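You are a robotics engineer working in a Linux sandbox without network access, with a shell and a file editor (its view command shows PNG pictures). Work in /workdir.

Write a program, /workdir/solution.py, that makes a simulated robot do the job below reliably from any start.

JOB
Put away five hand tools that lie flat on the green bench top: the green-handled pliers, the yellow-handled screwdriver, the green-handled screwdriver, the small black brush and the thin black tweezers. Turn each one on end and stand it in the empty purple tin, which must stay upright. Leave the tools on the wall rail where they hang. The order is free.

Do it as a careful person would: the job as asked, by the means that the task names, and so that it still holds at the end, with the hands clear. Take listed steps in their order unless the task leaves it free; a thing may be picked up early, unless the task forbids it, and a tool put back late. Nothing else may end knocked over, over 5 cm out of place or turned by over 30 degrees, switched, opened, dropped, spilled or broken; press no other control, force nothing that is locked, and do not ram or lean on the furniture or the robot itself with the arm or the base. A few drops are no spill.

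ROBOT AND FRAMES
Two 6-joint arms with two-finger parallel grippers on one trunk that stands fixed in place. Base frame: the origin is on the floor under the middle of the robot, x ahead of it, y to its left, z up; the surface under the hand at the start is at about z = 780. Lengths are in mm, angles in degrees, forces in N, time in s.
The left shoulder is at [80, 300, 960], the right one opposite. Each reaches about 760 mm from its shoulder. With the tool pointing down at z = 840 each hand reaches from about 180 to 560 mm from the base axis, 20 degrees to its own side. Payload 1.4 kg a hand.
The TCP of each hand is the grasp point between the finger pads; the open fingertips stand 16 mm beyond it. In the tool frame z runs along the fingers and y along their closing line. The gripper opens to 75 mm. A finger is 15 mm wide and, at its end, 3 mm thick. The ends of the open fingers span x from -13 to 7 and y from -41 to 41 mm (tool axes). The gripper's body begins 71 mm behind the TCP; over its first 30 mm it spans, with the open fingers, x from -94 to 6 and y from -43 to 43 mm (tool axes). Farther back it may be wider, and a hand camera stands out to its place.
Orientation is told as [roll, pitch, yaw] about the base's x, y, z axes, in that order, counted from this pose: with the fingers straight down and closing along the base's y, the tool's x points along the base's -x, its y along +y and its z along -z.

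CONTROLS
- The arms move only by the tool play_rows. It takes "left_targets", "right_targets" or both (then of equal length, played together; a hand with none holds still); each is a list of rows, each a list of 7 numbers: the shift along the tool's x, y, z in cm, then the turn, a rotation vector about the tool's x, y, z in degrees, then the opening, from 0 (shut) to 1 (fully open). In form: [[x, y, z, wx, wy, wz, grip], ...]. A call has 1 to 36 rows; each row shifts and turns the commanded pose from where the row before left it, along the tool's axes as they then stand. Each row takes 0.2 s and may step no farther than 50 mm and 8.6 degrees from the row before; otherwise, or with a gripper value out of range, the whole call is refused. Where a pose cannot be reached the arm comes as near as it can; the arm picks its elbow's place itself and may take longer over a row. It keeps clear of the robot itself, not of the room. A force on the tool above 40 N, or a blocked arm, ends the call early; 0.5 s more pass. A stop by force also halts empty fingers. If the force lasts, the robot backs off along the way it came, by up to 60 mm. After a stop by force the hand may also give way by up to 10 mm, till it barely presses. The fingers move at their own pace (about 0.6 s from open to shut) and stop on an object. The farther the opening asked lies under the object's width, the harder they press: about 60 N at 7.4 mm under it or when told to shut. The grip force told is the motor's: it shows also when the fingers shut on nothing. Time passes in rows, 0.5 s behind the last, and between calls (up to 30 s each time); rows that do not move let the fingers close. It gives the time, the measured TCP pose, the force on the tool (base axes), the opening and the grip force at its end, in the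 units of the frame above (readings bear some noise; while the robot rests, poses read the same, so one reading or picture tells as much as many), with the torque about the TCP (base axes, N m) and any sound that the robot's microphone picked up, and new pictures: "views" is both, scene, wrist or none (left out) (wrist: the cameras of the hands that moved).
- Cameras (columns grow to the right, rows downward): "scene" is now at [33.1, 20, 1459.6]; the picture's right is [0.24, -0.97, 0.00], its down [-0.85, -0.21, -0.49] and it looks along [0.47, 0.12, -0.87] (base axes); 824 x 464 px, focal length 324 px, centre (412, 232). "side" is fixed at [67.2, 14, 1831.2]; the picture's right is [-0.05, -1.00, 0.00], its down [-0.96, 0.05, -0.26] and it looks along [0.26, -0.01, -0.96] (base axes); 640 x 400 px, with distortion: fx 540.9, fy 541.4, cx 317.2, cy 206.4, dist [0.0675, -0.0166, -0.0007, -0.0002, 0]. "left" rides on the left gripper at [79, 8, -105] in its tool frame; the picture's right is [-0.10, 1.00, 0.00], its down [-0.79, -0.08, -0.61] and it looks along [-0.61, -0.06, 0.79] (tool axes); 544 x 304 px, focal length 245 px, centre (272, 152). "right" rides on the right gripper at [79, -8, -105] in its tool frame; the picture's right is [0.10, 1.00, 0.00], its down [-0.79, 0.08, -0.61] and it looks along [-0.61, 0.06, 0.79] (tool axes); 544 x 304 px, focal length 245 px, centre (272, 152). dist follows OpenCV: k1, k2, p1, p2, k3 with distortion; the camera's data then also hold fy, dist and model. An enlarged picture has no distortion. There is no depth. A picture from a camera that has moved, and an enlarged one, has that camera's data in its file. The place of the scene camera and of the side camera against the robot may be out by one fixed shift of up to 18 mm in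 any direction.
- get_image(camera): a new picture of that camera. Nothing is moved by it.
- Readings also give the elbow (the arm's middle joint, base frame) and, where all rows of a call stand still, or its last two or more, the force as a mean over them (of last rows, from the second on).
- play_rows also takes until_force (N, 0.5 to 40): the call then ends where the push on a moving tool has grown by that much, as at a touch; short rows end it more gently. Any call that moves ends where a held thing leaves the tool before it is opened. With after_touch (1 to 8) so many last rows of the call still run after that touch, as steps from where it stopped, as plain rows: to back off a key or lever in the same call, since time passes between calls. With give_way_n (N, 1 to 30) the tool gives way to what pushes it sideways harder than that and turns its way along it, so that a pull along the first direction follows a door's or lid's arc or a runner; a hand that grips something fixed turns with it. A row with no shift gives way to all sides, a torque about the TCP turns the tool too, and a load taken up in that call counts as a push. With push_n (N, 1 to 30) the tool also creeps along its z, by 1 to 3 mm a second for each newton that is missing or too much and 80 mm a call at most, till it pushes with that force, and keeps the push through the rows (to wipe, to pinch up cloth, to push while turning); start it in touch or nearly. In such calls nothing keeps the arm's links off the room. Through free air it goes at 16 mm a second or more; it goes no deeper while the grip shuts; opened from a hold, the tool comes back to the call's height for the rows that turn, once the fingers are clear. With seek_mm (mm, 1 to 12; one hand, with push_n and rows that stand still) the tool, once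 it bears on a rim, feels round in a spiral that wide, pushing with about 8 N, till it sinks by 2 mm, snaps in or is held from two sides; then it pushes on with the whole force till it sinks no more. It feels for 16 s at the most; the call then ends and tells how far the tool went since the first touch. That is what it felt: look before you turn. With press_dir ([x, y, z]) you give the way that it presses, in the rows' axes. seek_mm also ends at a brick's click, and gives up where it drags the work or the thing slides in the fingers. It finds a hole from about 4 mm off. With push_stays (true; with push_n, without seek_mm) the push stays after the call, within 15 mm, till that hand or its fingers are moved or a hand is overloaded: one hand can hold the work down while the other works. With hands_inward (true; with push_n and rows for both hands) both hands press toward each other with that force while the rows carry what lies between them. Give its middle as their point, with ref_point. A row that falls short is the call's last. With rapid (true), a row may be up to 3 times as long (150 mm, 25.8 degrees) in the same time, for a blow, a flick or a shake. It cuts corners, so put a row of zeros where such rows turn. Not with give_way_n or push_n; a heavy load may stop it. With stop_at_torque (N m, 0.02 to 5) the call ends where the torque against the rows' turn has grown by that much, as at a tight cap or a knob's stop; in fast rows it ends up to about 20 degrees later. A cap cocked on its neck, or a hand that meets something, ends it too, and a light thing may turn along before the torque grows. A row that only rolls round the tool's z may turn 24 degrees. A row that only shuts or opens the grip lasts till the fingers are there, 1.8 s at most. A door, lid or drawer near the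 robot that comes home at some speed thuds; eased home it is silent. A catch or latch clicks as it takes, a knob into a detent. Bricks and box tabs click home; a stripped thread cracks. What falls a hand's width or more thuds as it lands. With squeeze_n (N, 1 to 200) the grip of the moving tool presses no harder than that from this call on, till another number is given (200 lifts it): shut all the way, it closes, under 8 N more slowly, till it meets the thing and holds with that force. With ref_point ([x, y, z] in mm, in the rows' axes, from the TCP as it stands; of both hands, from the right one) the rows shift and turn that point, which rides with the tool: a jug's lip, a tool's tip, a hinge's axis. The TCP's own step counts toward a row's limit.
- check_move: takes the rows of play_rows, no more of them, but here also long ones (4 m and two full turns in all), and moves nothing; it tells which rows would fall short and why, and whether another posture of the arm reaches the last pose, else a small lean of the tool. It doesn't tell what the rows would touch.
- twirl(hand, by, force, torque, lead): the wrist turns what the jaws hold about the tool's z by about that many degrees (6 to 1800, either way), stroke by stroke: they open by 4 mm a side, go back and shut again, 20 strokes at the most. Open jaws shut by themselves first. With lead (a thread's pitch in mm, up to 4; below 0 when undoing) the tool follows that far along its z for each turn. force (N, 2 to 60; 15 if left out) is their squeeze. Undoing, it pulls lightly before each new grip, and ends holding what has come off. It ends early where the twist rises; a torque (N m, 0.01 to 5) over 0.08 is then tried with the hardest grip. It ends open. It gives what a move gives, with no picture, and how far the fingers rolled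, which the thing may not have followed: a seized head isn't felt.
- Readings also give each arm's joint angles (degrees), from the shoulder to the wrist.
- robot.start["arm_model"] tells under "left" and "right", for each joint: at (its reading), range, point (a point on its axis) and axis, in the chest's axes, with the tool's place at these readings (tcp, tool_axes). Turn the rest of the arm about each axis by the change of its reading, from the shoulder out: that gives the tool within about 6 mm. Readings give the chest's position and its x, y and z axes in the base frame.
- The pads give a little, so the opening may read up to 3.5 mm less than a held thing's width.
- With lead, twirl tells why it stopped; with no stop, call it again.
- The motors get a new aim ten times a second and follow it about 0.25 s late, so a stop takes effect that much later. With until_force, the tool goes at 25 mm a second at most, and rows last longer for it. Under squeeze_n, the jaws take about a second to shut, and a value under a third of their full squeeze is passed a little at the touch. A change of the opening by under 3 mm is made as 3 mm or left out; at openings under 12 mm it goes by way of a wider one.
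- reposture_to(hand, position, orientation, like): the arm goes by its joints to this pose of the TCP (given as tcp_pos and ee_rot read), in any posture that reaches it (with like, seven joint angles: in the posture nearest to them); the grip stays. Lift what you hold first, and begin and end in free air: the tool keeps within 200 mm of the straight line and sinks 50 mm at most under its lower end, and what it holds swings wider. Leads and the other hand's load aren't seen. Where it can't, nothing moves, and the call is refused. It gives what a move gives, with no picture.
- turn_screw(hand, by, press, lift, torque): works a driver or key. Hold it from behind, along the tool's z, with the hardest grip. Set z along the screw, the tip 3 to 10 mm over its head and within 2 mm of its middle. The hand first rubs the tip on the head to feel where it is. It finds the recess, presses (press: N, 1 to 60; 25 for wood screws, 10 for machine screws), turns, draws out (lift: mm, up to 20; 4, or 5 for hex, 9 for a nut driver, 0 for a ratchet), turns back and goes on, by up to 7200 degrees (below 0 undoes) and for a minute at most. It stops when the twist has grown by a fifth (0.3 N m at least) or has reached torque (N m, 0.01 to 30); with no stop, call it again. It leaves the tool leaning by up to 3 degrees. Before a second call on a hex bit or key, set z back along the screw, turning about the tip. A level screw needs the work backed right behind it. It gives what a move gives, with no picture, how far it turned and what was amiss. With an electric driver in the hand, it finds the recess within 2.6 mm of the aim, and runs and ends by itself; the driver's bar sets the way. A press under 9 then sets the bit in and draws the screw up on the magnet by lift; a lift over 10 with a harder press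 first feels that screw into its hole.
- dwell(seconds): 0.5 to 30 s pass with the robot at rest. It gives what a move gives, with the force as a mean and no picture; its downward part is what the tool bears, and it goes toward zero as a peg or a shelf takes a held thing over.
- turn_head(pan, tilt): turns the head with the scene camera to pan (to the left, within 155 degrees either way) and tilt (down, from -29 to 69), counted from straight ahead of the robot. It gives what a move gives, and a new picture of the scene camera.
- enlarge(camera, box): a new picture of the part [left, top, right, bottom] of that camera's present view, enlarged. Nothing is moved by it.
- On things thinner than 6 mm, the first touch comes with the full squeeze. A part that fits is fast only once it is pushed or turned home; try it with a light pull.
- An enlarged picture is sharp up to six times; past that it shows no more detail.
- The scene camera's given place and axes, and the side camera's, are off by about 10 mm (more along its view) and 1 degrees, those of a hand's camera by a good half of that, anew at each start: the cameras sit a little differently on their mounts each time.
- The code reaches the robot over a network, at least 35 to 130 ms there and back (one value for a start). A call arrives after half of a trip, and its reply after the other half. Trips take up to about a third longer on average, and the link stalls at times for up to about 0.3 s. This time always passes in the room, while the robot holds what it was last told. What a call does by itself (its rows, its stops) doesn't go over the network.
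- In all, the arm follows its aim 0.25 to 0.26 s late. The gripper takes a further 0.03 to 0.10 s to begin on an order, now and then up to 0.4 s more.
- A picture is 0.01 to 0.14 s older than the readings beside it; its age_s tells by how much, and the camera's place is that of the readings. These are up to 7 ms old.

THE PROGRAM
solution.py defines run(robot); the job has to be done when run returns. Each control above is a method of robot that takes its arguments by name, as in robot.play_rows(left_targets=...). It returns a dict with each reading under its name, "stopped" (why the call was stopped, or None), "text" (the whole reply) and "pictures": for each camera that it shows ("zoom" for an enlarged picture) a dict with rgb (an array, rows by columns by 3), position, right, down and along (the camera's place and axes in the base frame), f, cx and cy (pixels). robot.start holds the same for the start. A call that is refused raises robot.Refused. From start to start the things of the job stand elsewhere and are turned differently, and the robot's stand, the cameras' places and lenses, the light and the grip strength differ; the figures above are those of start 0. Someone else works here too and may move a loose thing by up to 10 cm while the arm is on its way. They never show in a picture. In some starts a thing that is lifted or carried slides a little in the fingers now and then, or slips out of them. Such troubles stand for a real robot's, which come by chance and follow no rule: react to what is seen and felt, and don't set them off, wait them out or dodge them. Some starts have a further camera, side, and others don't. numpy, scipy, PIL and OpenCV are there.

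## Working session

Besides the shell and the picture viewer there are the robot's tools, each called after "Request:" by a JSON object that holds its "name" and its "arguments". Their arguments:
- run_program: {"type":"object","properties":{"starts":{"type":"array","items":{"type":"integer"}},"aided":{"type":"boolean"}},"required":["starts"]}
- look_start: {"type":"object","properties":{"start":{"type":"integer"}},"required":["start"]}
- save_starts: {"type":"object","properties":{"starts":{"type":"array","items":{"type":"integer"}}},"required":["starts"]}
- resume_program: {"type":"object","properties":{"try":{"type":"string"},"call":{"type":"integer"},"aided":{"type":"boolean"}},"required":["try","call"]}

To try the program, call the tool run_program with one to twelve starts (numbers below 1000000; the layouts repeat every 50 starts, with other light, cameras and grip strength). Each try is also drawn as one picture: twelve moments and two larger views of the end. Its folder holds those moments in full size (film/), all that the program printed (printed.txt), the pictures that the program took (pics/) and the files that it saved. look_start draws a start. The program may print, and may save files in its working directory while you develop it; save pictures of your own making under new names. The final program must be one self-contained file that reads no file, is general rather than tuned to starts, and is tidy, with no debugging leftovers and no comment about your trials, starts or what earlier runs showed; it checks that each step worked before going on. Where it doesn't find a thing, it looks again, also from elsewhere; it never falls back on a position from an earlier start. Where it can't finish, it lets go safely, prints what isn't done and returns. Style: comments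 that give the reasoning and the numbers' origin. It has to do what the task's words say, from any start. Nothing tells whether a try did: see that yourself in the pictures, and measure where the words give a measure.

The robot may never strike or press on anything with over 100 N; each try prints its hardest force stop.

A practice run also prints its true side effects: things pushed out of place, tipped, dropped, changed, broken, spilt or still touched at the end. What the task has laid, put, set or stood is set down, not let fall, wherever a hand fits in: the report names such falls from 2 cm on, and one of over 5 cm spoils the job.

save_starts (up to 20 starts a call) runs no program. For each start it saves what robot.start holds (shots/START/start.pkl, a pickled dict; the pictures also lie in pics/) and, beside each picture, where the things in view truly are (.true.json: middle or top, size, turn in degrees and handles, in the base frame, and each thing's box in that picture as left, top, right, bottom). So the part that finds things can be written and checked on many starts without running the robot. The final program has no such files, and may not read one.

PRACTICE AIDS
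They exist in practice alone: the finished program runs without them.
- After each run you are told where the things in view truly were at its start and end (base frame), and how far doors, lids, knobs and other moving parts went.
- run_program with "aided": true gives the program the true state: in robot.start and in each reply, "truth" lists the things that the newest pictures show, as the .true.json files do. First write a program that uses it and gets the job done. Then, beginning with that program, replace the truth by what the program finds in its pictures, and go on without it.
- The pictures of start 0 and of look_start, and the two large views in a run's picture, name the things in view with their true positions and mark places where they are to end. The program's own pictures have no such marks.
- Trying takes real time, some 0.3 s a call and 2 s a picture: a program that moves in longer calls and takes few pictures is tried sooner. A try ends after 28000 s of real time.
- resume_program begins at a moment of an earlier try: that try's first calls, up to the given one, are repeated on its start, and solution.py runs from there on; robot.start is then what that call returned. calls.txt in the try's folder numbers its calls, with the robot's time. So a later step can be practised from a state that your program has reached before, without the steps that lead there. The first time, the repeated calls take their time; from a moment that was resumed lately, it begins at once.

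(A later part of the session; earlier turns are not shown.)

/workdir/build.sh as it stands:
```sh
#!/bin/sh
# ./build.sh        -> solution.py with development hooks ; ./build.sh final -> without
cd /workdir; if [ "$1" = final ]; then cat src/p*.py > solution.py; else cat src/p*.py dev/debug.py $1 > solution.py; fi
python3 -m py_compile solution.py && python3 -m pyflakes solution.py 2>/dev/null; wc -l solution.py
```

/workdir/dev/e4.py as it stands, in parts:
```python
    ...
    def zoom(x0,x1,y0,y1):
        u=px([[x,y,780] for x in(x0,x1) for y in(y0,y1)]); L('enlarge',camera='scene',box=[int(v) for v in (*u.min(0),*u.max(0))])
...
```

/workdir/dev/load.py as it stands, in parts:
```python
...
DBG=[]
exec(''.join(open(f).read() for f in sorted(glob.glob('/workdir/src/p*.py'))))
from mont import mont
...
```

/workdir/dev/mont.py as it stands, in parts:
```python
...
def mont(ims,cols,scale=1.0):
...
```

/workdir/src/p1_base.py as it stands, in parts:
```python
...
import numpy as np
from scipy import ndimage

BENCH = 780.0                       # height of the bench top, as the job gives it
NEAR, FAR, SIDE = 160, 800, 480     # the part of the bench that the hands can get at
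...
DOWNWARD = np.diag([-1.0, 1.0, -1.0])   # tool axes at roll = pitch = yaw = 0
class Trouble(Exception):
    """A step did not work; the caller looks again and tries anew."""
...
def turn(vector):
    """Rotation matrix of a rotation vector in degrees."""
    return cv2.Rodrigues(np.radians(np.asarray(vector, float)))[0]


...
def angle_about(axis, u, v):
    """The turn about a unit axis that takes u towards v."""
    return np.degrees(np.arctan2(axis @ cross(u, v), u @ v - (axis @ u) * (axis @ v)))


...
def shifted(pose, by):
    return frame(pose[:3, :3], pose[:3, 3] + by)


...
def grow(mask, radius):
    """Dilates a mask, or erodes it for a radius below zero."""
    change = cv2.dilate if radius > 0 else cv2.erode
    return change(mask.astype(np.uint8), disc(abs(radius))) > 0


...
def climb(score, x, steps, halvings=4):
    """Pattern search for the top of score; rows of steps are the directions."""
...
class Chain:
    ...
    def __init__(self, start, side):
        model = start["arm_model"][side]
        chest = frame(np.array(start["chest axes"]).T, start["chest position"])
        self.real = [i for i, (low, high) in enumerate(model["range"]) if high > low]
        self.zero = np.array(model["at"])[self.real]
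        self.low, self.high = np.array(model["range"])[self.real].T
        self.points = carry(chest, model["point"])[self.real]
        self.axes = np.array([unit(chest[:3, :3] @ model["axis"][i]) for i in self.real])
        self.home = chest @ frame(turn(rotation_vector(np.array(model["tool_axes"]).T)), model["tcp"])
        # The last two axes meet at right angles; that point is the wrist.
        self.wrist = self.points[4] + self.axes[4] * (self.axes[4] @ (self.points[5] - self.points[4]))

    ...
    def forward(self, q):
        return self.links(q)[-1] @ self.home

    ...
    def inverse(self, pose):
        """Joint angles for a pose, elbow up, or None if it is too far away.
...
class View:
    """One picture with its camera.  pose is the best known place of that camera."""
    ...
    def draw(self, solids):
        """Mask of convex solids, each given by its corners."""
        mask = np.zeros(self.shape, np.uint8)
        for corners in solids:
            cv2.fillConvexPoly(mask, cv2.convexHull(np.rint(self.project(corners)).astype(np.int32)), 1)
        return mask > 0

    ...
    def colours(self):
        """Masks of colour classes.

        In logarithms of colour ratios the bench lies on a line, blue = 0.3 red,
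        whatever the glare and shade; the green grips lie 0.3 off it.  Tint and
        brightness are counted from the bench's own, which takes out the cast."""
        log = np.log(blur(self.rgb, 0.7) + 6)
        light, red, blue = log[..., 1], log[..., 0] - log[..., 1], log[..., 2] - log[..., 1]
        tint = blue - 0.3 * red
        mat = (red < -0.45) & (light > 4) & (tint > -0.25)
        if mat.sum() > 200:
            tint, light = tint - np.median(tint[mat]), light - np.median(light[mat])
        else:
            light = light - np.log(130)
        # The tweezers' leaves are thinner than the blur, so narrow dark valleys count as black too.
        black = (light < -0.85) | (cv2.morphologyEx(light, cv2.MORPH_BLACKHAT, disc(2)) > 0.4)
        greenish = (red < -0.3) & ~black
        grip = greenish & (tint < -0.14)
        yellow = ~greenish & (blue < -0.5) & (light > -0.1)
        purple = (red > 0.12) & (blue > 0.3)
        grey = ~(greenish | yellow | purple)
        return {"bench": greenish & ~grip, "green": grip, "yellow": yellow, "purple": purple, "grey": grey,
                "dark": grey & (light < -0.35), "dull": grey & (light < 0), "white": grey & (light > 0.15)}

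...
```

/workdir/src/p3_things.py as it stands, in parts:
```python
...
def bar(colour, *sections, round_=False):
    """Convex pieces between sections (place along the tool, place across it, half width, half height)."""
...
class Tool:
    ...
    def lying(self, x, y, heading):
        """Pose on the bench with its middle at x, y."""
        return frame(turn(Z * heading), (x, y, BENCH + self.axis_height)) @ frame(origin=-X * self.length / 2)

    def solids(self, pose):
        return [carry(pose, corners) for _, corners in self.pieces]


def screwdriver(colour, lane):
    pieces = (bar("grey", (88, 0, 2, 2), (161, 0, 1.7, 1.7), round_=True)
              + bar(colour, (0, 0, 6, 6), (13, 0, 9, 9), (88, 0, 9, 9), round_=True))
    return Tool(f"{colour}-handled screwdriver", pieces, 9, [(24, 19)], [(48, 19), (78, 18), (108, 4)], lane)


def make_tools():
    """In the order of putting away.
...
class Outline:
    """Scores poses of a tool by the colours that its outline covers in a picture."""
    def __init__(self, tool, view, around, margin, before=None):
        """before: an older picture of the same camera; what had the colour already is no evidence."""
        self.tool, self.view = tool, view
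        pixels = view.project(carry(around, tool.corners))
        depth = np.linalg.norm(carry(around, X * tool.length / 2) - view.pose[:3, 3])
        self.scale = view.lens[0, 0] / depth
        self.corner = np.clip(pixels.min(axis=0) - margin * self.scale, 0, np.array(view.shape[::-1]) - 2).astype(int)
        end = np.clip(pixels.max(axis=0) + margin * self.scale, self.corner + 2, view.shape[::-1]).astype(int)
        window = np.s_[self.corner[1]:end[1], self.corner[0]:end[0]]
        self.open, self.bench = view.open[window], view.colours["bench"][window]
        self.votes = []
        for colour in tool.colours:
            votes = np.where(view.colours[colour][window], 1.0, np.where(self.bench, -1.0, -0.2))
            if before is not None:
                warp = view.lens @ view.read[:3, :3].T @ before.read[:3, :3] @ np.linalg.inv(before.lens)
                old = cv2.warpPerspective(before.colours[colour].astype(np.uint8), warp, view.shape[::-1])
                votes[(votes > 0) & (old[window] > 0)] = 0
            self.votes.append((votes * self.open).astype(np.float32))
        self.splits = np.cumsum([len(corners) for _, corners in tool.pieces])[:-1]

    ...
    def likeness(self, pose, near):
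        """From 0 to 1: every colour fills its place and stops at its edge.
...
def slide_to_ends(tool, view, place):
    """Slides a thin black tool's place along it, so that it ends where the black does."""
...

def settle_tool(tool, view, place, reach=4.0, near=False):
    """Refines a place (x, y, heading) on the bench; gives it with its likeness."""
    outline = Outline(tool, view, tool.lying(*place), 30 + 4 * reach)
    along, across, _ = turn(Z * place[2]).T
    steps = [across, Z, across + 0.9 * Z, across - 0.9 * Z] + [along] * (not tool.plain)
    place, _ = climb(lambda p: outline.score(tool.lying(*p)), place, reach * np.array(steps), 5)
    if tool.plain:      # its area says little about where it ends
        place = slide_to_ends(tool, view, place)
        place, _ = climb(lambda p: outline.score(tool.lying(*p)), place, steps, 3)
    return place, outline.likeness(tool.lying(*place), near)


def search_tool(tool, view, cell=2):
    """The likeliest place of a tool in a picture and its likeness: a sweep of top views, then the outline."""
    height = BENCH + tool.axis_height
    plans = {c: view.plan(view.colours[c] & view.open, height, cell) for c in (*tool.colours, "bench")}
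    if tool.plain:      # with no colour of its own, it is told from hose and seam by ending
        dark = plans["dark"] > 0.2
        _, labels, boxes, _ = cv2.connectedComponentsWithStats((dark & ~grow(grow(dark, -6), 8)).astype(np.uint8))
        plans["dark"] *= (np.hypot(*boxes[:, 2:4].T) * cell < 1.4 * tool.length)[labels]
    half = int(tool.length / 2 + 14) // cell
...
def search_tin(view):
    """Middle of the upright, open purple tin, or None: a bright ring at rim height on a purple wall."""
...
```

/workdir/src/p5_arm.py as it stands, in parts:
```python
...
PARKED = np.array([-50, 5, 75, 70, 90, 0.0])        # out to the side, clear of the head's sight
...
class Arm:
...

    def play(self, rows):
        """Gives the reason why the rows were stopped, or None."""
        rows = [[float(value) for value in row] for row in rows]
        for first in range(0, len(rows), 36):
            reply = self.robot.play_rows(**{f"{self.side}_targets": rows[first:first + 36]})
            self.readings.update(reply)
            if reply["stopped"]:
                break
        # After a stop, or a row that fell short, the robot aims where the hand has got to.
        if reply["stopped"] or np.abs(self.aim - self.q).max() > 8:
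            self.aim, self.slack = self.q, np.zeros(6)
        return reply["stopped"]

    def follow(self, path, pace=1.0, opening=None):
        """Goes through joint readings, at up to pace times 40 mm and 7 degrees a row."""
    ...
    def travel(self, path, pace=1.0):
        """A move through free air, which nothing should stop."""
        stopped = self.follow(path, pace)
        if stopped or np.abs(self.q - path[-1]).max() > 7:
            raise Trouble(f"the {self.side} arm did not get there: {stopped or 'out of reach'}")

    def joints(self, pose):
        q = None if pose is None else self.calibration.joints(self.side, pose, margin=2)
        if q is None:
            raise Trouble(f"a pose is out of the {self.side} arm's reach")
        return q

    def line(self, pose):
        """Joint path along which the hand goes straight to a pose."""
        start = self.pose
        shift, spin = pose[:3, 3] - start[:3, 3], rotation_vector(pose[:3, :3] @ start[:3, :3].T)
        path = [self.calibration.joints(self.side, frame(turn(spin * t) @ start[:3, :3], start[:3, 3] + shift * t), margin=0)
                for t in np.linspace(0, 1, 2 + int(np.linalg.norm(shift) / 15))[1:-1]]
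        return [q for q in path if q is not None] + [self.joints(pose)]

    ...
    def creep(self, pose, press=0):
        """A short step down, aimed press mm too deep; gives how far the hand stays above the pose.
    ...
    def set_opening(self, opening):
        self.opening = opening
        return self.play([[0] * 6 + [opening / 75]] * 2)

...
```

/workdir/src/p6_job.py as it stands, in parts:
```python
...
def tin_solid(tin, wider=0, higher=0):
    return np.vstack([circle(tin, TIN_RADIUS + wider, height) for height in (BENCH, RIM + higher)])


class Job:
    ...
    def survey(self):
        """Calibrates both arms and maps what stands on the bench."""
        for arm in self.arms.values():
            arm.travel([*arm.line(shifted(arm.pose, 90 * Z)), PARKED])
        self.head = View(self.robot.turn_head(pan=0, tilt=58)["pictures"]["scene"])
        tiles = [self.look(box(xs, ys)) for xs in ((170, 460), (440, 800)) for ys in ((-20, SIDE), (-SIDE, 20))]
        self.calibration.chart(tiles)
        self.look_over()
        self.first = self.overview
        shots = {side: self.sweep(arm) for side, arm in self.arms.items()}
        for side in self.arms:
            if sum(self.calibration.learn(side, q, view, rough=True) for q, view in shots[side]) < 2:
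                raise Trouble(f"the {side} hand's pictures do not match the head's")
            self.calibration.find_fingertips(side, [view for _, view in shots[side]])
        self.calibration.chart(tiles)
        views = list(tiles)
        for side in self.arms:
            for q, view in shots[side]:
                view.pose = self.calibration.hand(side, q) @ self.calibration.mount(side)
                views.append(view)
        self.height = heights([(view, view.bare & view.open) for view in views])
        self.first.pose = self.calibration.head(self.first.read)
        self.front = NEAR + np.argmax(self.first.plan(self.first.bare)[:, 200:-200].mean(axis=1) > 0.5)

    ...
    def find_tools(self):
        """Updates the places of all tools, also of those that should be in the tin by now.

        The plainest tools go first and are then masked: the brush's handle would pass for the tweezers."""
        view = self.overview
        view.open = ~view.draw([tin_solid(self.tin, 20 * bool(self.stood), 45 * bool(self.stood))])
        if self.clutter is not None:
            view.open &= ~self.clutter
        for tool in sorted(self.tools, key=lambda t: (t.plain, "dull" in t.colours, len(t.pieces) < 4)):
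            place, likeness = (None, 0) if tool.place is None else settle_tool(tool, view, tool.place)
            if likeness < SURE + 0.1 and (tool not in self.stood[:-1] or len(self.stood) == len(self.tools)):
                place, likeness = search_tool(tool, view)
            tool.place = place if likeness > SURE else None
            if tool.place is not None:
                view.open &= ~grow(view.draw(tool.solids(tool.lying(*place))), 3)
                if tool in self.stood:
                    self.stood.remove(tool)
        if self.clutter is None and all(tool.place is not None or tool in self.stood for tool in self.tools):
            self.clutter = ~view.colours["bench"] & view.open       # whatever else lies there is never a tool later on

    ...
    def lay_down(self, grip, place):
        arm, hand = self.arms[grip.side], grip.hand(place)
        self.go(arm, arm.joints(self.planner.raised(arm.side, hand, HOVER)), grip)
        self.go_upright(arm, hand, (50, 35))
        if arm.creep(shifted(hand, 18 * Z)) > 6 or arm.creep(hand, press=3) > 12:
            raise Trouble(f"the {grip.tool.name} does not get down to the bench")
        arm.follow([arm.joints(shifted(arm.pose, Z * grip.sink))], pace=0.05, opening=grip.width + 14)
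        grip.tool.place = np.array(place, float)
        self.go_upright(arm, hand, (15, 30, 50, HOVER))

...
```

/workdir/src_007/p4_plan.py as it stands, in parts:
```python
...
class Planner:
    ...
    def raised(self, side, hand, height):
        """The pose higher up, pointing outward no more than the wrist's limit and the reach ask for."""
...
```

Request:
{"name": "run_program", "arguments": {"starts": [7], "aided": true}}

```text
start 7: the program ran to its end; ended at 8 s after 18 calls; force stops 0; side effects: none; picture: runs/009_start7/film.png
truly, at the start (base frame, mm): flat pliers middle [492.0, -237.0, 785.0], turned -180.0 degrees; tool tin middle [573.0, 39.0, 837.0], turned -171.0 degrees; anti-static brush middle [354.0, -58.0, 786.0], turned 41.0 degrees; cross-head screwdriver middle [450.0, -74.0, 789.0], turned -180.0 degrees; cross-head screwdriver middle [430.0, -254.0, 789.0], turned -180.0 degrees; tweezers middle [669.0, 266.0, 784.0], turned 107.0 degrees; supply board middle [430.0, 300.0, 789.0], turned -100.0 degrees; flat pliers moving half middle [463.0, -248.0, 785.0], turned to 0.0 degrees (shut 0.0, open 25.0); foam swab middle [514.0, 198.0, 784.0], turned -80.0 degrees; suspect fuse middle [371.0, 135.0, 785.0], turned -70.0 degrees; splicer battery middle [580.0, 350.0, 826.0], turned -90.0 degrees; hot air hose middle [572.0, -360.0, 795.0]; cooling fan module middle [480.0, 475.0, 794.0], turned -150.0 degrees; cooling fan rotor middle [490.0, 480.0, 796.0], turned to -0.0 degrees (shut 0.0, open 360.0); label tape middle [630.0, -320.0, 789.0], turned 180.0 degrees; spare driver direction slider middle [495.0, -521.0, 808.0], slid to 0.0 (shut 0.0, open 14.0)
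truly, at the end (base frame, mm): flat pliers middle [492.0, -237.0, 785.0], turned -180.0 degrees; tool tin middle [573.0, 39.0, 837.0], turned -171.0 degrees; anti-static brush middle [354.0, -58.0, 786.0], turned 41.0 degrees; cross-head screwdriver middle [450.0, -74.0, 789.0], turned -180.0 degrees; cross-head screwdriver middle [430.0, -254.0, 789.0], turned -180.0 degrees; tweezers middle [669.0, 266.0, 784.0], turned 107.0 degrees; flat pliers moving half middle [463.0, -248.0, 785.0], turned to 0.0 degrees (shut 0.0, open 25.0); supply board middle [430.0, 300.0, 789.0], turned -100.0 degrees; hot air hose middle [572.0, -360.0, 795.0]; splicer battery middle [580.0, 350.0, 826.0], turned -90.0 degrees; foam swab middle [514.0, 198.0, 784.0], turned -80.0 degrees; suspect fuse middle [371.0, 135.0, 785.0], turned -70.0 degrees; label tape middle [630.0, -320.0, 789.0], turned 180.0 degrees; spare driver direction slider middle [495.0, -521.0, 808.0], slid to 0.0 (shut 0.0, open 14.0); spare driver chuck middle [361.0, -545.0, 808.0], turned to -0.0 degrees (shut 0.0, open 360.0); cooling fan module middle [480.0, 475.0, 794.0], turned -150.0 degrees
truly, parts that move: flat pliers moving half turns from 0 (shut) to 25 (open) degrees: 0 at the start, 0 to 0 on the way, 0 at the end; cooling fan rotor turns from 0 (shut) to 360 (open) degrees: -0 at the start, -0 to -0 on the way, -0 at the end; spare driver direction slider slides from 0 (shut) to 14 (open) mm: 0 at the start, 0 to 0 on the way, 0 at the end; spare driver chuck turns from 0 (shut) to 360 (open) degrees: -0 at the start, -0 to -0 on the way, -0 at the end
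start, aim=measured ['short by 86.0 mm and 20.0', 'short by 86.0 mm and 13.0', 'short by 48.0 mm and 6.0']
start, aim=400,300,900 ['short by 64.0 mm and 15.0', 'short by 43.0 mm and 7.0', 'short by 45.0 mm and 6.0']
1.4 [398.8 300.9 975.3] [398.2, 301.3, 970.0] [-0.1  0.7  0.3 -0.1  0.   0. ]
aim=asked ['short by 125.0 mm and 30.0', 'short by 130.0 mm and 23.0', 'short by 50.0 mm and 6.0']
aim=measured ['short by 125.0 mm and 30.0', 'short by 132.0 mm and 23.0', 'short by 53.0 mm and 7.0']
0.0 41.2
0.0 0.0 0.0 0.0
```

```bash
cd /workdir; cat > dev/sub.py <<'E'
def sub(path, old, new):
    path='/workdir/'+path; s=open(path).read(); assert s.count(old)==1, (path, old[:60], s.count(old)); open(path,'w').write(s.replace(old,new))
def between(path, start, end, new):
    path='/workdir/'+path; s=open(path).read(); assert s.count(start)==1,(start,s.count(start)); a=s.index(start); b=s.index(end,a) if end else len(s); open(path,'w').write(s[:a]+new+s[b:])
P1,P2,P3,P4,P5,P6='src/p1_base.py src/p2_calib.py src/p3_things.py src/p4_plan.py src/p5_arm.py src/p6_job.py'.split(); D='dev/debug.py'
E
cd dev; python3 - <<'E'
from sub import *
sub(P1,'from scipy import ndimage\n','from scipy import ndimage\nfrom scipy.spatial.transform import Rotation\n')
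sub(P1,'''        # The last two axes meet''','''        # The last degrees to a straight elbow add no reach, and rows fall short there.
        upper, fore = np.diff(self.points[1:4], axis=0)
        self.low[2] = self.zero[2] - angle_about(self.axes[2], upper, fore) + 10
        # The last two axes meet''')
sub(P1,'''        yellow = ~greenish & (blue < -0.5) & (light > -0.1)''','''        yellow = ~greenish & (blue < np.interp(light, (-0.8, -0.7, -0.1), (-9, -1.3, -0.5)))     # brown is dim and pale''')
sub(P1,'''        return {"bench": greenish & ~grip, "green": grip, "yellow": yellow, "purple": purple, "grey": grey,
                "dark": grey & (light < -0.35), "dull": grey & (light < 0), "white": grey & (light > 0.15)}''','''        dark = grey & (light < -0.35)
        return {"bench": greenish & ~grip, "green": grip, "yellow": yellow, "purple": purple, "grey": grey,
                "dark": dark, "dull": grey & (light < 0), "white": grey & (light > 0.15),
                "inlaid green": grip | dark, "inlaid yellow": yellow | dark}''')
sub(P3,'''              + bar(colour, (0, 0, 6, 6), (13, 0, 9, 9), (88, 0, 9, 9), round_=True))''','''              + bar(f"inlaid {colour}", (13, 0, 9, 9), (56, 0, 9, 9), round_=True)
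              + bar(colour, (0, 0, 6, 6), (13, 0, 9, 9), round_=True)
              + bar(colour, (56, 0, 9, 9), (72, 0, 7, 7), (88, 0, 8, 8), round_=True))''')
sub(P3,'''            votes = np.where(view.colours[colour][window], 1.0, np.where(self.bench, -1.0, -0.2))
''','''            matches = view.colours[colour][window]
            if tool.plain and before is None:       # black that is wider than the tool is something else
                matches = matches & ~grow(grow(matches, -round(9 * self.scale)), round(11 * self.scale))
            votes = np.where(matches, 1.0, np.where(self.bench, -1.0, -0.2))
''')
between(P3,'def settle_tool(','def search_tool(','''def settle_tool(tool, view, guess, reach=4.0, near=False):
    """Refines a place (x, y, heading) on the bench; gives it with its likeness."""
    outline = Outline(tool, view, tool.lying(*guess), 30 + 4 * reach)

    def score(place):
        """A hand camera may see neither end of the tool; the guess holds where the picture says little."""
        return outline.score(tool.lying(*place)) - 0.5 * near * np.sum((place - guess) ** 2)

    along, across, _ = turn(Z * guess[2]).T
    steps = [across, Z, across + 0.9 * Z, across - 0.9 * Z] + [along] * (not tool.plain)
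    place, _ = climb(score, guess, reach * np.array(steps), 5)
    if tool.plain:      # its area says little about where it ends
        place, _ = climb(score, slide_to_ends(tool, view, place), steps, 3)
    return place, outline.likeness(tool.lying(*place), near)


''')
sub(P6,'len(t.pieces) < 4','len(t.pieces) < 8')
sub(P6,'''        if arm.creep(shifted(hand, 18 * Z)) > 6 or arm.creep(hand, press=3) > 12:
            raise Trouble(f"the {grip.tool.name} does not get down to the bench")
        arm.follow([arm.joints(shifted(arm.pose, Z * grip.sink))], pace=0.05, opening=grip.width + 14)
''','''        # The fingers stay just off the bench, for a leaning finger goes down as it opens.
        if arm.creep(self.planner.raised(arm.side, hand, 20)) > 6 or arm.creep(shifted(hand, (2 + grip.sink) * Z)) > 10:
            raise Trouble(f"the {grip.tool.name} does not get down to the bench")
        arm.set_opening(grip.width + 12)
''')
sub(P6,'''            arm.travel([*arm.line(shifted(arm.pose, 90 * Z)), PARKED])''','''            arm.begin()
            arm.travel([PARKED])''')
sub(P5,'''    def play(self, rows):''','''    def begin(self):
        """Lifts the hand to a pose given outright, after which its aim is known."""
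        goal = shifted(self.chain.forward(self.q), 90 * Z)
        angles = Rotation.from_matrix(goal[:3, :3] @ DOWNWARD).as_euler("xyz", degrees=True)
        self.readings.update(self.robot.reposture_to(hand=self.side, position=goal[:3, 3].tolist(), orientation=angles.tolist(),
                                                     like=self.readings[f"{self.side}_joint angles"]))
        self.aim = self.chain.inverse(goal)
        self.slack = self.aim - self.q

    def play(self, rows):''')
E
cat > t9.py <<'E'
from load import *
import json,re
def pic(f):
    j=json.load(open(f[:-4]+'.json')); j=j.get('camera',j); j['rgb']=cv2.imread(f)[...,::-1].copy(); return View(j)
if __name__=='__main__':
  for r in sys.argv[1:]:
    fs=sorted(glob.glob(f'/workdir/runs/{r}/pics/*zoom.png')); v=pic(fs[4 if r<'008' else 5]); out=[]
    tin=search_tin(v); v.open=~v.draw([tin_solid(tin)])
    for T in sorted(make_tools(), key=lambda t: (t.plain, "dull" in t.colours, len(t.pieces) < 8)):
        p,l=search_tool(T,v); v.open&=~grow(v.draw(T.solids(T.lying(*p))),3); l2=search_tool(T,v)[1]; out.append('%s %s %.2f/%.2f'%(T.name[:3],np.round(p).astype(int),l,l2))
    print(r,*out)
E
cat ../runs/008_start2/pics/005_zoom.json | cut -c1-300; python3 t9.py 007_start0 008_start1 008_start2 008_start7 008_start8
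```

```text
{"position": [40.4, 0.1, 1463.8], "right": [0.0014, -1.0, 0.0], "down": [-0.8484, -0.0012, -0.5293], "along": [0.5293, 0.0007, -0.8485], "f": 1068.6, "cx": 792.9, "cy": 25.2, "age_s": 0.035}
007_start0 pli [ 384 -243  270] 0.96/0.38 gre [ 334 -262  270] 0.97/0.48 yel [353 -80 271] 0.97/0.25 bru [297 -54 454] 0.95/0.51 twe [541 219 317] 0.91/0.57
008_start1 pli [ 444 -202  271] 0.94/0.38 gre [ 395 -221  271] 0.96/0.47 yel [413 -42 271] 0.98/0.20 bru [320  43 389] 0.89/0.39 twe [596 254 243] 0.91/0.67
008_start2 pli [ 416 -226  269] 0.88/0.48 gre [ 367 -241  269] 0.95/0.37 yel [390 -67 269] 0.85/0.23 bru [340 -73 270] 0.90/0.48 twe [644 268 162] 0.93/0.38
008_start7 pli [ 476 -228  270] 0.95/0.35 gre [ 425 -247  270] 0.95/0.48 yel [446 -64 270] 0.98/0.21 bru [350 -48  40] 0.87/0.44 twe [665 283 467] 0.96/0.66
008_start8 pli [ 447 -237  270] 0.95/0.36 gre [ 396 -258  270] 0.97/0.49 yel [416 -74 270] 0.98/0.19 bru [482 -56  91] 0.91/0.40 twe [577 276   8] 0.91/0.66
```

```bash
cd /workdir; ./build.sh; cat > dev/brief.sh <<'E'
#!/bin/sh
# usage: brief.sh 010  -> unusual lines of the logs
for d in /workdir/runs/$1_start*; do echo "== $(basename $d)"; awk '
/TROUBLE|STOP|TEXT ./ {print substr($0,1,230); next}
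/ take| fetch| lay/ {print; next}
/sight/ {l=$NF; if (l<0.75) print; next}
/creep/ {for(i=1;i<=NF;i++) if($i=="short") s=$(i+1); if (s>4.5||s<-4.5) print; next}
/examined/ {print substr($0,1,90); next}
/lowered/ {print substr($0,1,90); next}
' $d/log.txt; done
E
chmod +x dev/brief.sh
```

```text
1533 solution.py
```

Request:
{"name": "run_program", "arguments": {"starts": [3,4,5,6,9,10]}}

```text
start 3: the program ran to its end; ended at 78 s after 38 calls; force stops 0; side effects: none; picture: runs/010_start3/film.png
truly, at the start (base frame, mm): flat pliers middle [492.0, -187.0, 785.0], turned -180.0 degrees; tool tin middle [501.0, 123.0, 837.0], turned -7.0 degrees; anti-static brush middle [357.0, 1.0, 786.0], turned -112.0 degrees; cross-head screwdriver middle [450.0, -24.0, 789.0], turned -180.0 degrees; cross-head screwdriver middle [430.0, -204.0, 789.0], turned -180.0 degrees; tweezers middle [659.0, 268.0, 784.0], turned -39.0 degrees; supply board middle [430.0, 350.0, 789.0], turned -100.0 degrees; suspect fuse middle [371.0, 185.0, 785.0], turned -70.0 degrees; flat pliers moving half middle [463.0, -198.0, 785.0], turned to 0.0 degrees (shut 0.0, open 25.0); foam swab middle [514.0, 248.0, 784.0], turned -80.0 degrees; hot air hose middle [572.0, -310.0, 795.0]; spare driver chuck middle [361.0, -495.0, 808.0], turned to -0.0 degrees (shut 0.0, open 360.0); spare driver direction slider middle [495.0, -471.0, 808.0], slid to 0.0 (shut 0.0, open 14.0); splicer battery middle [580.0, 400.0, 826.0], turned -90.0 degrees; label tape middle [630.0, -270.0, 789.0], turned 180.0 degrees; cooling fan module middle [480.0, 525.0, 794.0], turned -150.0 degrees
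truly, at the end (base frame, mm): flat pliers middle [492.0, -187.0, 785.0], turned -180.0 degrees; tool tin middle [501.0, 123.0, 837.0], turned -7.0 degrees; anti-static brush middle [357.0, 1.0, 786.0], turned -112.0 degrees; cross-head screwdriver middle [450.0, -24.0, 789.0], turned -180.0 degrees; cross-head screwdriver middle [430.0, -204.0, 789.0], turned -180.0 degrees; tweezers middle [659.0, 268.0, 784.0], turned -39.0 degrees; spare driver chuck middle [361.0, -495.0, 808.0], turned to -0.0 degrees (shut 0.0, open 360.0); red test probe middle [350.0, 654.0, 785.0], turned -90.0 degrees; black test probe middle [380.0, 654.0, 785.0], turned -90.0 degrees; spare driver trigger middle [435.0, -546.0, 808.0], slid to -0.0 (shut 0.0, open 6.0); rubber foot middle [350.0, -685.0, 789.0], turned -80.0 degrees; rubber foot middle [355.0, -711.0, 789.0], turned -80.0 degrees; spare cordless driver middle [448.0, -556.0, 808.0], turned 177.0 degrees; cooling fan rotor middle [490.0, 530.0, 796.0], turned to -0.0 degrees (shut 0.0, open 360.0); cooling fan module middle [480.0, 525.0, 794.0], turned -150.0 degrees; rubber foot middle [359.0, -736.0, 789.0], turned -80.0 degrees
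truly, parts that move: flat pliers moving half turns from 0 (shut) to 25 (open) degrees: 0 at the start, 0 to 0 on the way, 0 at the end; spare driver chuck turns from 0 (shut) to 360 (open) degrees: -0 at the start, -0 to -0 on the way, -0 at the end; spare driver direction slider slides from 0 (shut) to 14 (open) mm: 0 at the start, 0 to 0 on the way, 0 at the end; hot air station power switch turns from -7 (shut) to 7 (open) degrees: -7 at the start, -7 to -7 on the way, -7 at the end; cooling fan rotor turns from 0 (shut) to 360 (open) degrees: -0 at the start, -0 to -0 on the way, -0 at the end; spare driver trigger slides from 0 (shut) to 6 (open) mm: -0 at the start, -0 to -0 on the way, -0 at the end; tweezers sprung leg turns from 0 (shut) to 4 (open) degrees: -0 at the start, -0 to -0 on the way, -0 at the end; hot air station heat dial turns from 0 (shut) to 120 (open) degrees: 0 at the start, 0 to 0 on the way, 0 at the end
Stopped: the right hand's fingers were not made out.
Not done: pliers not in the tin.
Not done: tweezers not in the tin.
Not done: brush not in the tin.
Not done: green-handled screwdriver not in the tin.
Not done: yellow-handled screwdriver not in the tin.
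T:the right hand's fingers were not made out | t 78 calls 38 cpu 6

start 4: the program ran to its end; ended at 458 s after 258 calls; force stops 0; side effects: none; picture: runs/010_start4/film.png
truly, at the start (base frame, mm): flat pliers middle [392.0, -287.0, 785.0], turned -180.0 degrees; tool tin middle [433.0, -118.0, 837.0], turned -48.0 degrees; anti-static brush middle [251.0, -27.0, 786.0], turned 116.0 degrees; cross-head screwdriver middle [350.0, -124.0, 789.0], turned -180.0 degrees; cross-head screwdriver middle [330.0, -304.0, 789.0], turned -180.0 degrees; tweezers middle [573.0, 222.0, 784.0], turned -18.0 degrees; splicer battery middle [480.0, 300.0, 826.0], turned -90.0 degrees; flat pliers moving half middle [363.0, -298.0, 785.0], turned to 0.0 degrees (shut 0.0, open 25.0); supply board middle [330.0, 250.0, 789.0], turned -100.0 degrees; cooling fan module middle [380.0, 425.0, 794.0], turned -150.0 degrees; cooling fan rotor middle [390.0, 430.0, 796.0], turned to -0.0 degrees (shut 0.0, open 360.0); hot air hose middle [472.0, -410.0, 795.0]; label tape middle [530.0, -370.0, 789.0], turned 180.0 degrees; hot air wand middle [585.0, -252.0, 834.0], turned 20.0 degrees; foam swab middle [414.0, 148.0, 784.0], turned -80.0 degrees; wand stand middle [578.0, -254.0, 812.0], turned 20.0 degrees
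truly, at the end (base frame, mm): flat pliers middle [453.0, -114.0, 853.0], turned 140.0 degrees; tool tin middle [433.0, -118.0, 837.0], turned -49.0 degrees; anti-static brush middle [447.0, -128.0, 852.0], turned 100.0 degrees; cross-head screwdriver middle [438.0, -116.0, 860.0], turned 160.0 degrees; cross-head screwdriver middle [422.0, -108.0, 857.0], turned 161.0 degrees; tweezers middle [441.0, -139.0, 842.0], turned 72.0 degrees; spare driver chuck middle [261.0, -595.0, 808.0], turned to -0.0 degrees (shut 0.0, open 360.0); spare driver trigger middle [335.0, -646.0, 808.0], slid to -0.0 (shut 0.0, open 6.0); spare driver direction slider middle [395.0, -571.0, 808.0], slid to 0.0 (shut 0.0, open 14.0); spare cordless driver middle [348.0, -656.0, 808.0], turned 177.0 degrees; black test probe middle [280.0, 554.0, 785.0], turned -90.0 degrees; red test probe middle [250.0, 554.0, 785.0], turned -90.0 degrees; cooling fan rotor middle [390.0, 430.0, 796.0], turned to -0.0 degrees (shut 0.0, open 360.0); cooling fan module middle [380.0, 425.0, 794.0], turned -150.0 degrees; open splicer chassis middle [420.0, 710.0, 813.0], turned -82.0 degrees; digital microscope middle [603.0, 513.0, 923.0], turned -118.0 degrees
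truly, parts that move: flat pliers moving half turns from 0 (shut) to 25 (open) degrees: 0 at the start, 0 to 0.5 on the way, 0.5 at the end; cooling fan rotor turns from 0 (shut) to 360 (open) degrees: -0 at the start, -0 to -0 on the way, -0 at the end; hot air station power switch turns from -7 (shut) to 7 (open) degrees: -7 at the start, -7 to -7 on the way, -7 at the end; hot air station heat dial turns from 0 (shut) to 120 (open) degrees: 0 at the start, 0 to 0 on the way, 0 at the end; hot air station air dial turns from 0 (shut) to 90 (open) degrees: 0 at the start, 0 to 0 on the way, 0 at the end; microscope focus knob turns from 0 (shut) to 180 (open) degrees: 0 at the start, 0 to 0 on the way, 0 at the end; spare driver chuck turns from 0 (shut) to 360 (open) degrees: -0 at the start, -0 to -0 on the way, -0 at the end; spare driver trigger slides from 0 (shut) to 6 (open) mm: -0 at the start, -0 to -0 on the way, -0 at the end
Looking again: the tweezers is not where it was.
pliR lay pliR ok tweL T:the tweezers is not where it was tweL lay tweL ok bruL ok greR ok yelR ok | t 458 calls 258 cpu 43

start 5: the program ran to its end; ended at 461 s after 276 calls; force stops 0; side effects: none; picture: runs/010_start5/film.png
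truly, at the start (base frame, mm): flat pliers middle [392.0, -187.0, 785.0], turned -180.0 degrees; tool tin middle [425.0, -24.0, 837.0], turned -10.0 degrees; anti-static brush middle [262.0, 12.0, 786.0], turned -47.0 degrees; cross-head screwdriver middle [350.0, -24.0, 789.0], turned -180.0 degrees; cross-head screwdriver middle [330.0, -204.0, 789.0], turned -180.0 degrees; tweezers middle [548.0, 326.0, 784.0], turned -72.0 degrees; hot air hose middle [472.0, -310.0, 795.0]; foam swab middle [414.0, 248.0, 784.0], turned -80.0 degrees; supply board middle [330.0, 350.0, 789.0], turned -100.0 degrees; splicer battery middle [480.0, 400.0, 826.0], turned -90.0 degrees; flat pliers moving half middle [363.0, -198.0, 785.0], turned to 0.0 degrees (shut 0.0, open 25.0); label tape middle [530.0, -270.0, 789.0], turned 180.0 degrees; spare driver direction slider middle [395.0, -471.0, 808.0], slid to 0.0 (shut 0.0, open 14.0); tweezers sprung leg middle [554.0, 328.0, 784.0], turned to -0.0 degrees (shut 0.0, open 4.0); suspect fuse middle [271.0, 185.0, 785.0], turned -70.0 degrees; stepper motor middle [543.0, 188.0, 794.0], turned -160.0 degrees
truly, at the end (base frame, mm): flat pliers middle [429.0, -47.0, 855.0], turned 34.0 degrees; tool tin middle [428.0, -23.0, 837.0], turned -11.0 degrees; anti-static brush middle [443.0, -13.0, 852.0], turned -57.0 degrees; cross-head screwdriver middle [428.0, -26.0, 865.0], turned 130.0 degrees; cross-head screwdriver middle [420.0, -12.0, 856.0], turned 170.0 degrees; tweezers middle [423.0, -27.0, 840.0], turned -104.0 degrees; microscope power key middle [550.0, 641.0, 1009.0], slid to -0.0 (shut 0.0, open 3.0); spare driver trigger middle [335.0, -546.0, 808.0], slid to -0.0 (shut 0.0, open 6.0); spare driver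 chuck middle [261.0, -495.0, 808.0], turned to -0.0 degrees (shut 0.0, open 360.0); spare cordless driver middle [348.0, -556.0, 808.0], turned 177.0 degrees; rubber foot middle [250.0, -685.0, 789.0], turned -80.0 degrees; cooling fan rotor middle [390.0, 530.0, 796.0], turned to -0.0 degrees (shut 0.0, open 360.0); spare driver direction slider middle [395.0, -471.0, 808.0], slid to 0.0 (shut 0.0, open 14.0); black test probe middle [280.0, 654.0, 785.0], turned -90.0 degrees; cooling fan module middle [380.0, 525.0, 794.0], turned -150.0 degrees; red test probe middle [250.0, 654.0, 785.0], turned -90.0 degrees
truly, parts that move: flat pliers moving half turns from 0 (shut) to 25 (open) degrees: 0 at the start, 0 to 0 on the way, 0 at the end; spare driver direction slider slides from 0 (shut) to 14 (open) mm: 0 at the start, 0 to 0 on the way, 0 at the end; tweezers sprung leg turns from 0 (shut) to 4 (open) degrees: -0 at the start, -0 to 4.3 on the way, -0 at the end; spare driver chuck turns from 0 (shut) to 360 (open) degrees: -0 at the start, -0 to -0 on the way, -0 at the end; hot air station heat dial turns from 0 (shut) to 120 (open) degrees: 0 at the start, 0 to 0 on the way, 0 at the end; hot air station air dial turns from 0 (shut) to 90 (open) degrees: 0 at the start, 0 to 0 on the way, 0 at the end; microscope power key slides from 0 (shut) to 3 (open) mm: -0 at the start, -0 to -0 on the way, -0 at the end; spare driver trigger slides from 0 (shut) to 6 (open) mm: -0 at the start, -0 to -0 on the way, -0 at the end
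Looking again: the fingers did not get down to the bench.
pliR lay pliL ok tweL ok bruR lay bruR T:the fingers did not get down to the bench bruL ok greR ok yelR ok | t 461 calls 276 cpu 41

start 6: the program ran to its end; ended at 76 s after 38 calls; force stops 0; side effects: none; picture: runs/010_start6/film.png
truly, at the start (base frame, mm): flat pliers middle [392.0, -287.0, 785.0], turned -180.0 degrees; tool tin middle [458.0, -32.0, 837.0], turned 89.0 degrees; anti-static brush middle [260.0, 35.0, 786.0], turned -7.0 degrees; cross-head screwdriver middle [350.0, -124.0, 789.0], turned -180.0 degrees; cross-head screwdriver middle [330.0, -304.0, 789.0], turned -180.0 degrees; tweezers middle [412.0, 58.0, 784.0], turned 2.0 degrees; splicer battery middle [480.0, 300.0, 826.0], turned -90.0 degrees; flat pliers moving half middle [363.0, -298.0, 785.0], turned to 0.0 degrees (shut 0.0, open 25.0); supply board middle [330.0, 250.0, 789.0], turned -100.0 degrees; hot air hose middle [472.0, -410.0, 795.0]; cooling fan module middle [380.0, 425.0, 794.0], turned -150.0 degrees; cooling fan rotor middle [390.0, 430.0, 796.0], turned to -0.0 degrees (shut 0.0, open 360.0); label tape middle [530.0, -370.0, 789.0], turned 180.0 degrees; hot air wand middle [585.0, -252.0, 834.0], turned 20.0 degrees; foam swab middle [414.0, 148.0, 784.0], turned -80.0 degrees; wand stand middle [578.0, -254.0, 812.0], turned 20.0 degrees
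truly, at the end (base frame, mm): flat pliers middle [392.0, -287.0, 785.0], turned -180.0 degrees; tool tin middle [458.0, -32.0, 837.0], turned 89.0 degrees; anti-static brush middle [260.0, 35.0, 786.0], turned -7.0 degrees; cross-head screwdriver middle [350.0, -124.0, 789.0], turned -180.0 degrees; cross-head screwdriver middle [330.0, -304.0, 789.0], turned -180.0 degrees; tweezers middle [412.0, 58.0, 784.0], turned 2.0 degrees; spare driver chuck middle [261.0, -595.0, 808.0], turned to -0.0 degrees (shut 0.0, open 360.0); chassis board screw middle [379.0, 644.0, 822.0], slid to 0.0 (shut 0.0, open 5.0); spare driver trigger middle [335.0, -646.0, 808.0], slid to -0.0 (shut 0.0, open 6.0); spare cordless driver middle [348.0, -656.0, 808.0], turned 177.0 degrees; spare driver direction slider middle [395.0, -571.0, 808.0], slid to 0.0 (shut 0.0, open 14.0); black test probe middle [280.0, 554.0, 785.0], turned -90.0 degrees; red test probe middle [250.0, 554.0, 785.0], turned -90.0 degrees; open splicer chassis middle [420.0, 710.0, 813.0], turned -82.0 degrees; cooling fan rotor middle [390.0, 430.0, 796.0], turned to -0.0 degrees (shut 0.0, open 360.0); cooling fan module middle [380.0, 425.0, 794.0], turned -150.0 degrees
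truly, parts that move: flat pliers moving half turns from 0 (shut) to 25 (open) degrees: 0 at the start, 0 to 0 on the way, 0 at the end; cooling fan rotor turns from 0 (shut) to 360 (open) degrees: -0 at the start, -0 to -0 on the way, -0 at the end; spare driver direction slider slides from 0 (shut) to 14 (open) mm: 0 at the start, 0 to 0 on the way, 0 at the end; chassis board screw slides from 0 (shut) to 5 (open) mm: 0 at the start, 0 to 0 on the way, 0 at the end; spare driver chuck turns from 0 (shut) to 360 (open) degrees: -0 at the start, -0 to -0 on the way, -0 at the end; spare driver trigger slides from 0 (shut) to 6 (open) mm: -0 at the start, -0 to -0 on the way, -0 at the end; tweezers sprung leg turns from 0 (shut) to 4 (open) degrees: -0 at the start, -0 to -0 on the way, -0 at the end; hot air station power switch turns from -7 (shut) to 7 (open) degrees: -7 at the start, -7 to -7 on the way, -7 at the end
Stopped: the left hand's fingers were not made out.
Not done: pliers not in the tin.
Not done: tweezers not in the tin.
Not done: brush not in the tin.
Not done: green-handled screwdriver not in the tin.
Not done: yellow-handled screwdriver not in the tin.
T:the left hand's fingers were not made out | t 76 calls 38 cpu 3

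start 9: the program ran to its end; ended at 79 s after 38 calls; force stops 0; side effects: none; picture: runs/010_start9/film.png
truly, at the start (base frame, mm): flat pliers middle [442.0, -237.0, 785.0], turned -180.0 degrees; tool tin middle [473.0, 76.0, 837.0], turned 2.0 degrees; anti-static brush middle [329.0, -71.0, 786.0], turned -125.0 degrees; cross-head screwdriver middle [400.0, -74.0, 789.0], turned -180.0 degrees; cross-head screwdriver middle [380.0, -254.0, 789.0], turned -180.0 degrees; tweezers middle [627.0, 274.0, 784.0], turned -90.0 degrees; supply board middle [380.0, 300.0, 789.0], turned -100.0 degrees; flat pliers moving half middle [413.0, -248.0, 785.0], turned to 0.0 degrees (shut 0.0, open 25.0); splicer battery middle [530.0, 350.0, 826.0], turned -90.0 degrees; hot air hose middle [522.0, -360.0, 795.0]; foam swab middle [464.0, 198.0, 784.0], turned -80.0 degrees; cooling fan module middle [430.0, 475.0, 794.0], turned -150.0 degrees; suspect fuse middle [321.0, 135.0, 785.0], turned -70.0 degrees; label tape middle [580.0, -320.0, 789.0], turned 180.0 degrees; cooling fan rotor middle [440.0, 480.0, 796.0], turned to -0.0 degrees (shut 0.0, open 360.0); hot air wand middle [635.0, -202.0, 834.0], turned 20.0 degrees
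truly, at the end (base frame, mm): flat pliers middle [442.0, -237.0, 785.0], turned -180.0 degrees; tool tin middle [489.0, -20.0, 837.0], turned 4.0 degrees; anti-static brush middle [329.0, -71.0, 786.0], turned -125.0 degrees; cross-head screwdriver middle [400.0, -74.0, 789.0], turned -180.0 degrees; cross-head screwdriver middle [380.0, -254.0, 789.0], turned -180.0 degrees; tweezers middle [627.0, 274.0, 784.0], turned -90.0 degrees; spare driver chuck middle [311.0, -545.0, 808.0], turned to -0.0 degrees (shut 0.0, open 360.0); spare driver trigger middle [385.0, -596.0, 808.0], slid to -0.0 (shut 0.0, open 6.0); spare cordless driver middle [398.0, -606.0, 808.0], turned 177.0 degrees; red test probe middle [300.0, 604.0, 785.0], turned -90.0 degrees; black test probe middle [330.0, 604.0, 785.0], turned -90.0 degrees; spare driver direction slider middle [445.0, -521.0, 808.0], slid to 0.0 (shut 0.0, open 14.0); microscope power key middle [600.0, 591.0, 1009.0], slid to -0.0 (shut 0.0, open 3.0); rubber foot middle [300.0, -735.0, 789.0], turned -80.0 degrees; cooling fan rotor middle [440.0, 480.0, 796.0], turned to -0.0 degrees (shut 0.0, open 360.0); cooling fan module middle [430.0, 475.0, 794.0], turned -150.0 degrees
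truly, parts that move: flat pliers moving half turns from 0 (shut) to 25 (open) degrees: 0 at the start, 0 to 0 on the way, 0 at the end; cooling fan rotor turns from 0 (shut) to 360 (open) degrees: -0 at the start, -0 to -0 on the way, -0 at the end; spare driver trigger slides from 0 (shut) to 6 (open) mm: -0 at the start, -0 to -0 on the way, -0 at the end; hot air station heat dial turns from 0 (shut) to 120 (open) degrees: 0 at the start, 0 to 0 on the way, 0 at the end; microscope power key slides from 0 (shut) to 3 (open) mm: -0 at the start, -0 to -0 on the way, -0 at the end; spare driver chuck turns from 0 (shut) to 360 (open) degrees: -0 at the start, -0 to -0 on the way, -0 at the end; spare driver direction slider slides from 0 (shut) to 14 (open) mm: 0 at the start, 0 to 0 on the way, 0 at the end; tweezers sprung leg turns from 0 (shut) to 4 (open) degrees: -0 at the start, -0 to -0 on the way, -0 at the end
Stopped: the left hand's fingers were not made out.
Not done: pliers not in the tin.
Not done: tweezers not in the tin.
Not done: brush not in the tin.
Not done: green-handled screwdriver not in the tin.
Not done: yellow-handled screwdriver not in the tin.
T:the left hand's fingers were not made out | t 79 calls 38 cpu 3

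start 10: the program ran to its end; ended at 468 s after 271 calls; force stops 0; side effects: none; picture: runs/010_start10/film.png
truly, at the start (base frame, mm): flat pliers middle [392.0, -187.0, 785.0], turned -180.0 degrees; tool tin middle [436.0, 43.0, 837.0], turned -18.0 degrees; anti-static brush middle [264.0, 17.0, 786.0], turned 87.0 degrees; cross-head screwdriver middle [350.0, -24.0, 789.0], turned -180.0 degrees; cross-head screwdriver middle [330.0, -204.0, 789.0], turned -180.0 degrees; tweezers middle [556.0, 269.0, 784.0], turned 22.0 degrees; hot air hose middle [472.0, -310.0, 795.0]; foam swab middle [414.0, 248.0, 784.0], turned -80.0 degrees; supply board middle [330.0, 350.0, 789.0], turned -100.0 degrees; splicer battery middle [480.0, 400.0, 826.0], turned -90.0 degrees; flat pliers moving half middle [363.0, -198.0, 785.0], turned to 0.0 degrees (shut 0.0, open 25.0); label tape middle [530.0, -270.0, 789.0], turned 180.0 degrees; spare driver direction slider middle [395.0, -471.0, 808.0], slid to 0.0 (shut 0.0, open 14.0); tweezers sprung leg middle [554.0, 275.0, 784.0], turned to -0.0 degrees (shut 0.0, open 4.0); suspect fuse middle [271.0, 185.0, 785.0], turned -70.0 degrees; stepper motor middle [543.0, 188.0, 794.0], turned -160.0 degrees
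truly, at the end (base frame, mm): flat pliers middle [457.0, 53.0, 854.0], turned 149.0 degrees; tool tin middle [436.0, 45.0, 837.0], turned -20.0 degrees; anti-static brush middle [450.0, 48.0, 852.0], turned 135.0 degrees; cross-head screwdriver middle [438.0, 38.0, 859.0], turned 173.0 degrees; cross-head screwdriver middle [426.0, 51.0, 856.0], turned 142.0 degrees; tweezers middle [450.0, 31.0, 841.0], turned 66.0 degrees; microscope power key middle [550.0, 641.0, 1009.0], slid to -0.0 (shut 0.0, open 3.0); spare driver trigger middle [335.0, -546.0, 808.0], slid to -0.0 (shut 0.0, open 6.0); spare driver chuck middle [261.0, -495.0, 808.0], turned to -0.0 degrees (shut 0.0, open 360.0); spare cordless driver middle [348.0, -556.0, 808.0], turned 177.0 degrees; cooling fan rotor middle [390.0, 530.0, 796.0], turned to -0.0 degrees (shut 0.0, open 360.0); black test probe middle [280.0, 654.0, 785.0], turned -90.0 degrees; cooling fan module middle [380.0, 525.0, 794.0], turned -150.0 degrees; rubber foot middle [250.0, -685.0, 789.0], turned -80.0 degrees; red test probe middle [250.0, 654.0, 785.0], turned -90.0 degrees; spare driver direction slider middle [395.0, -471.0, 808.0], slid to 0.0 (shut 0.0, open 14.0)
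truly, parts that move: flat pliers moving half turns from 0 (shut) to 25 (open) degrees: 0 at the start, 0 to 3.1 on the way, 3.1 at the end; spare driver direction slider slides from 0 (shut) to 14 (open) mm: 0 at the start, 0 to 0 on the way, 0 at the end; tweezers sprung leg turns from 0 (shut) to 4 (open) degrees: -0 at the start, -0 to 4.3 on the way, -0 at the end; hot air station power switch turns from -7 (shut) to 7 (open) degrees: -7 at the start, -7 to -7 on the way, -7 at the end; spare driver chuck turns from 0 (shut) to 360 (open) degrees: -0 at the start, -0 to -0 on the way, -0 at the end; hot air station heat dial turns from 0 (shut) to 120 (open) degrees: 0 at the start, 0 to 0 on the way, 0 at the end; spare driver trigger slides from 0 (shut) to 6 (open) mm: -0 at the start, -0 to -0 on the way, -0 at the end; cooling fan rotor turns from 0 (shut) to 360 (open) degrees: -0 at the start, -0 to -0 on the way, -0 at the end
pliR ok tweL lay tweL ok bruL ok greR ok yelL lay yelR ok | t 468 calls 271 cpu 51
```

```bash
cd /workdir/dev; cat > t10.py <<'E'
from t9 import *
ims=[]
for r,side in (('010_start3','right'),('010_start6','left'),('010_start9','left')):
    vs=[pic(f) for f in sorted(glob.glob(f'/workdir/runs/{r}/pics/*{side}.png'))[1:7]]
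    m=np.mean([v.colours["bench"] | v.colours["green"] for v in vs], axis=0)
    ims+=[vs[0].rgb[...,::-1],vs[3].rgb[...,::-1],(np.minimum(1,m*3)*255).astype(np.uint8)]
cv2.imwrite('../v/a.png',mont(ims,3,0.85))
E
python3 t10.py && echo ok
```

```text
ok
```

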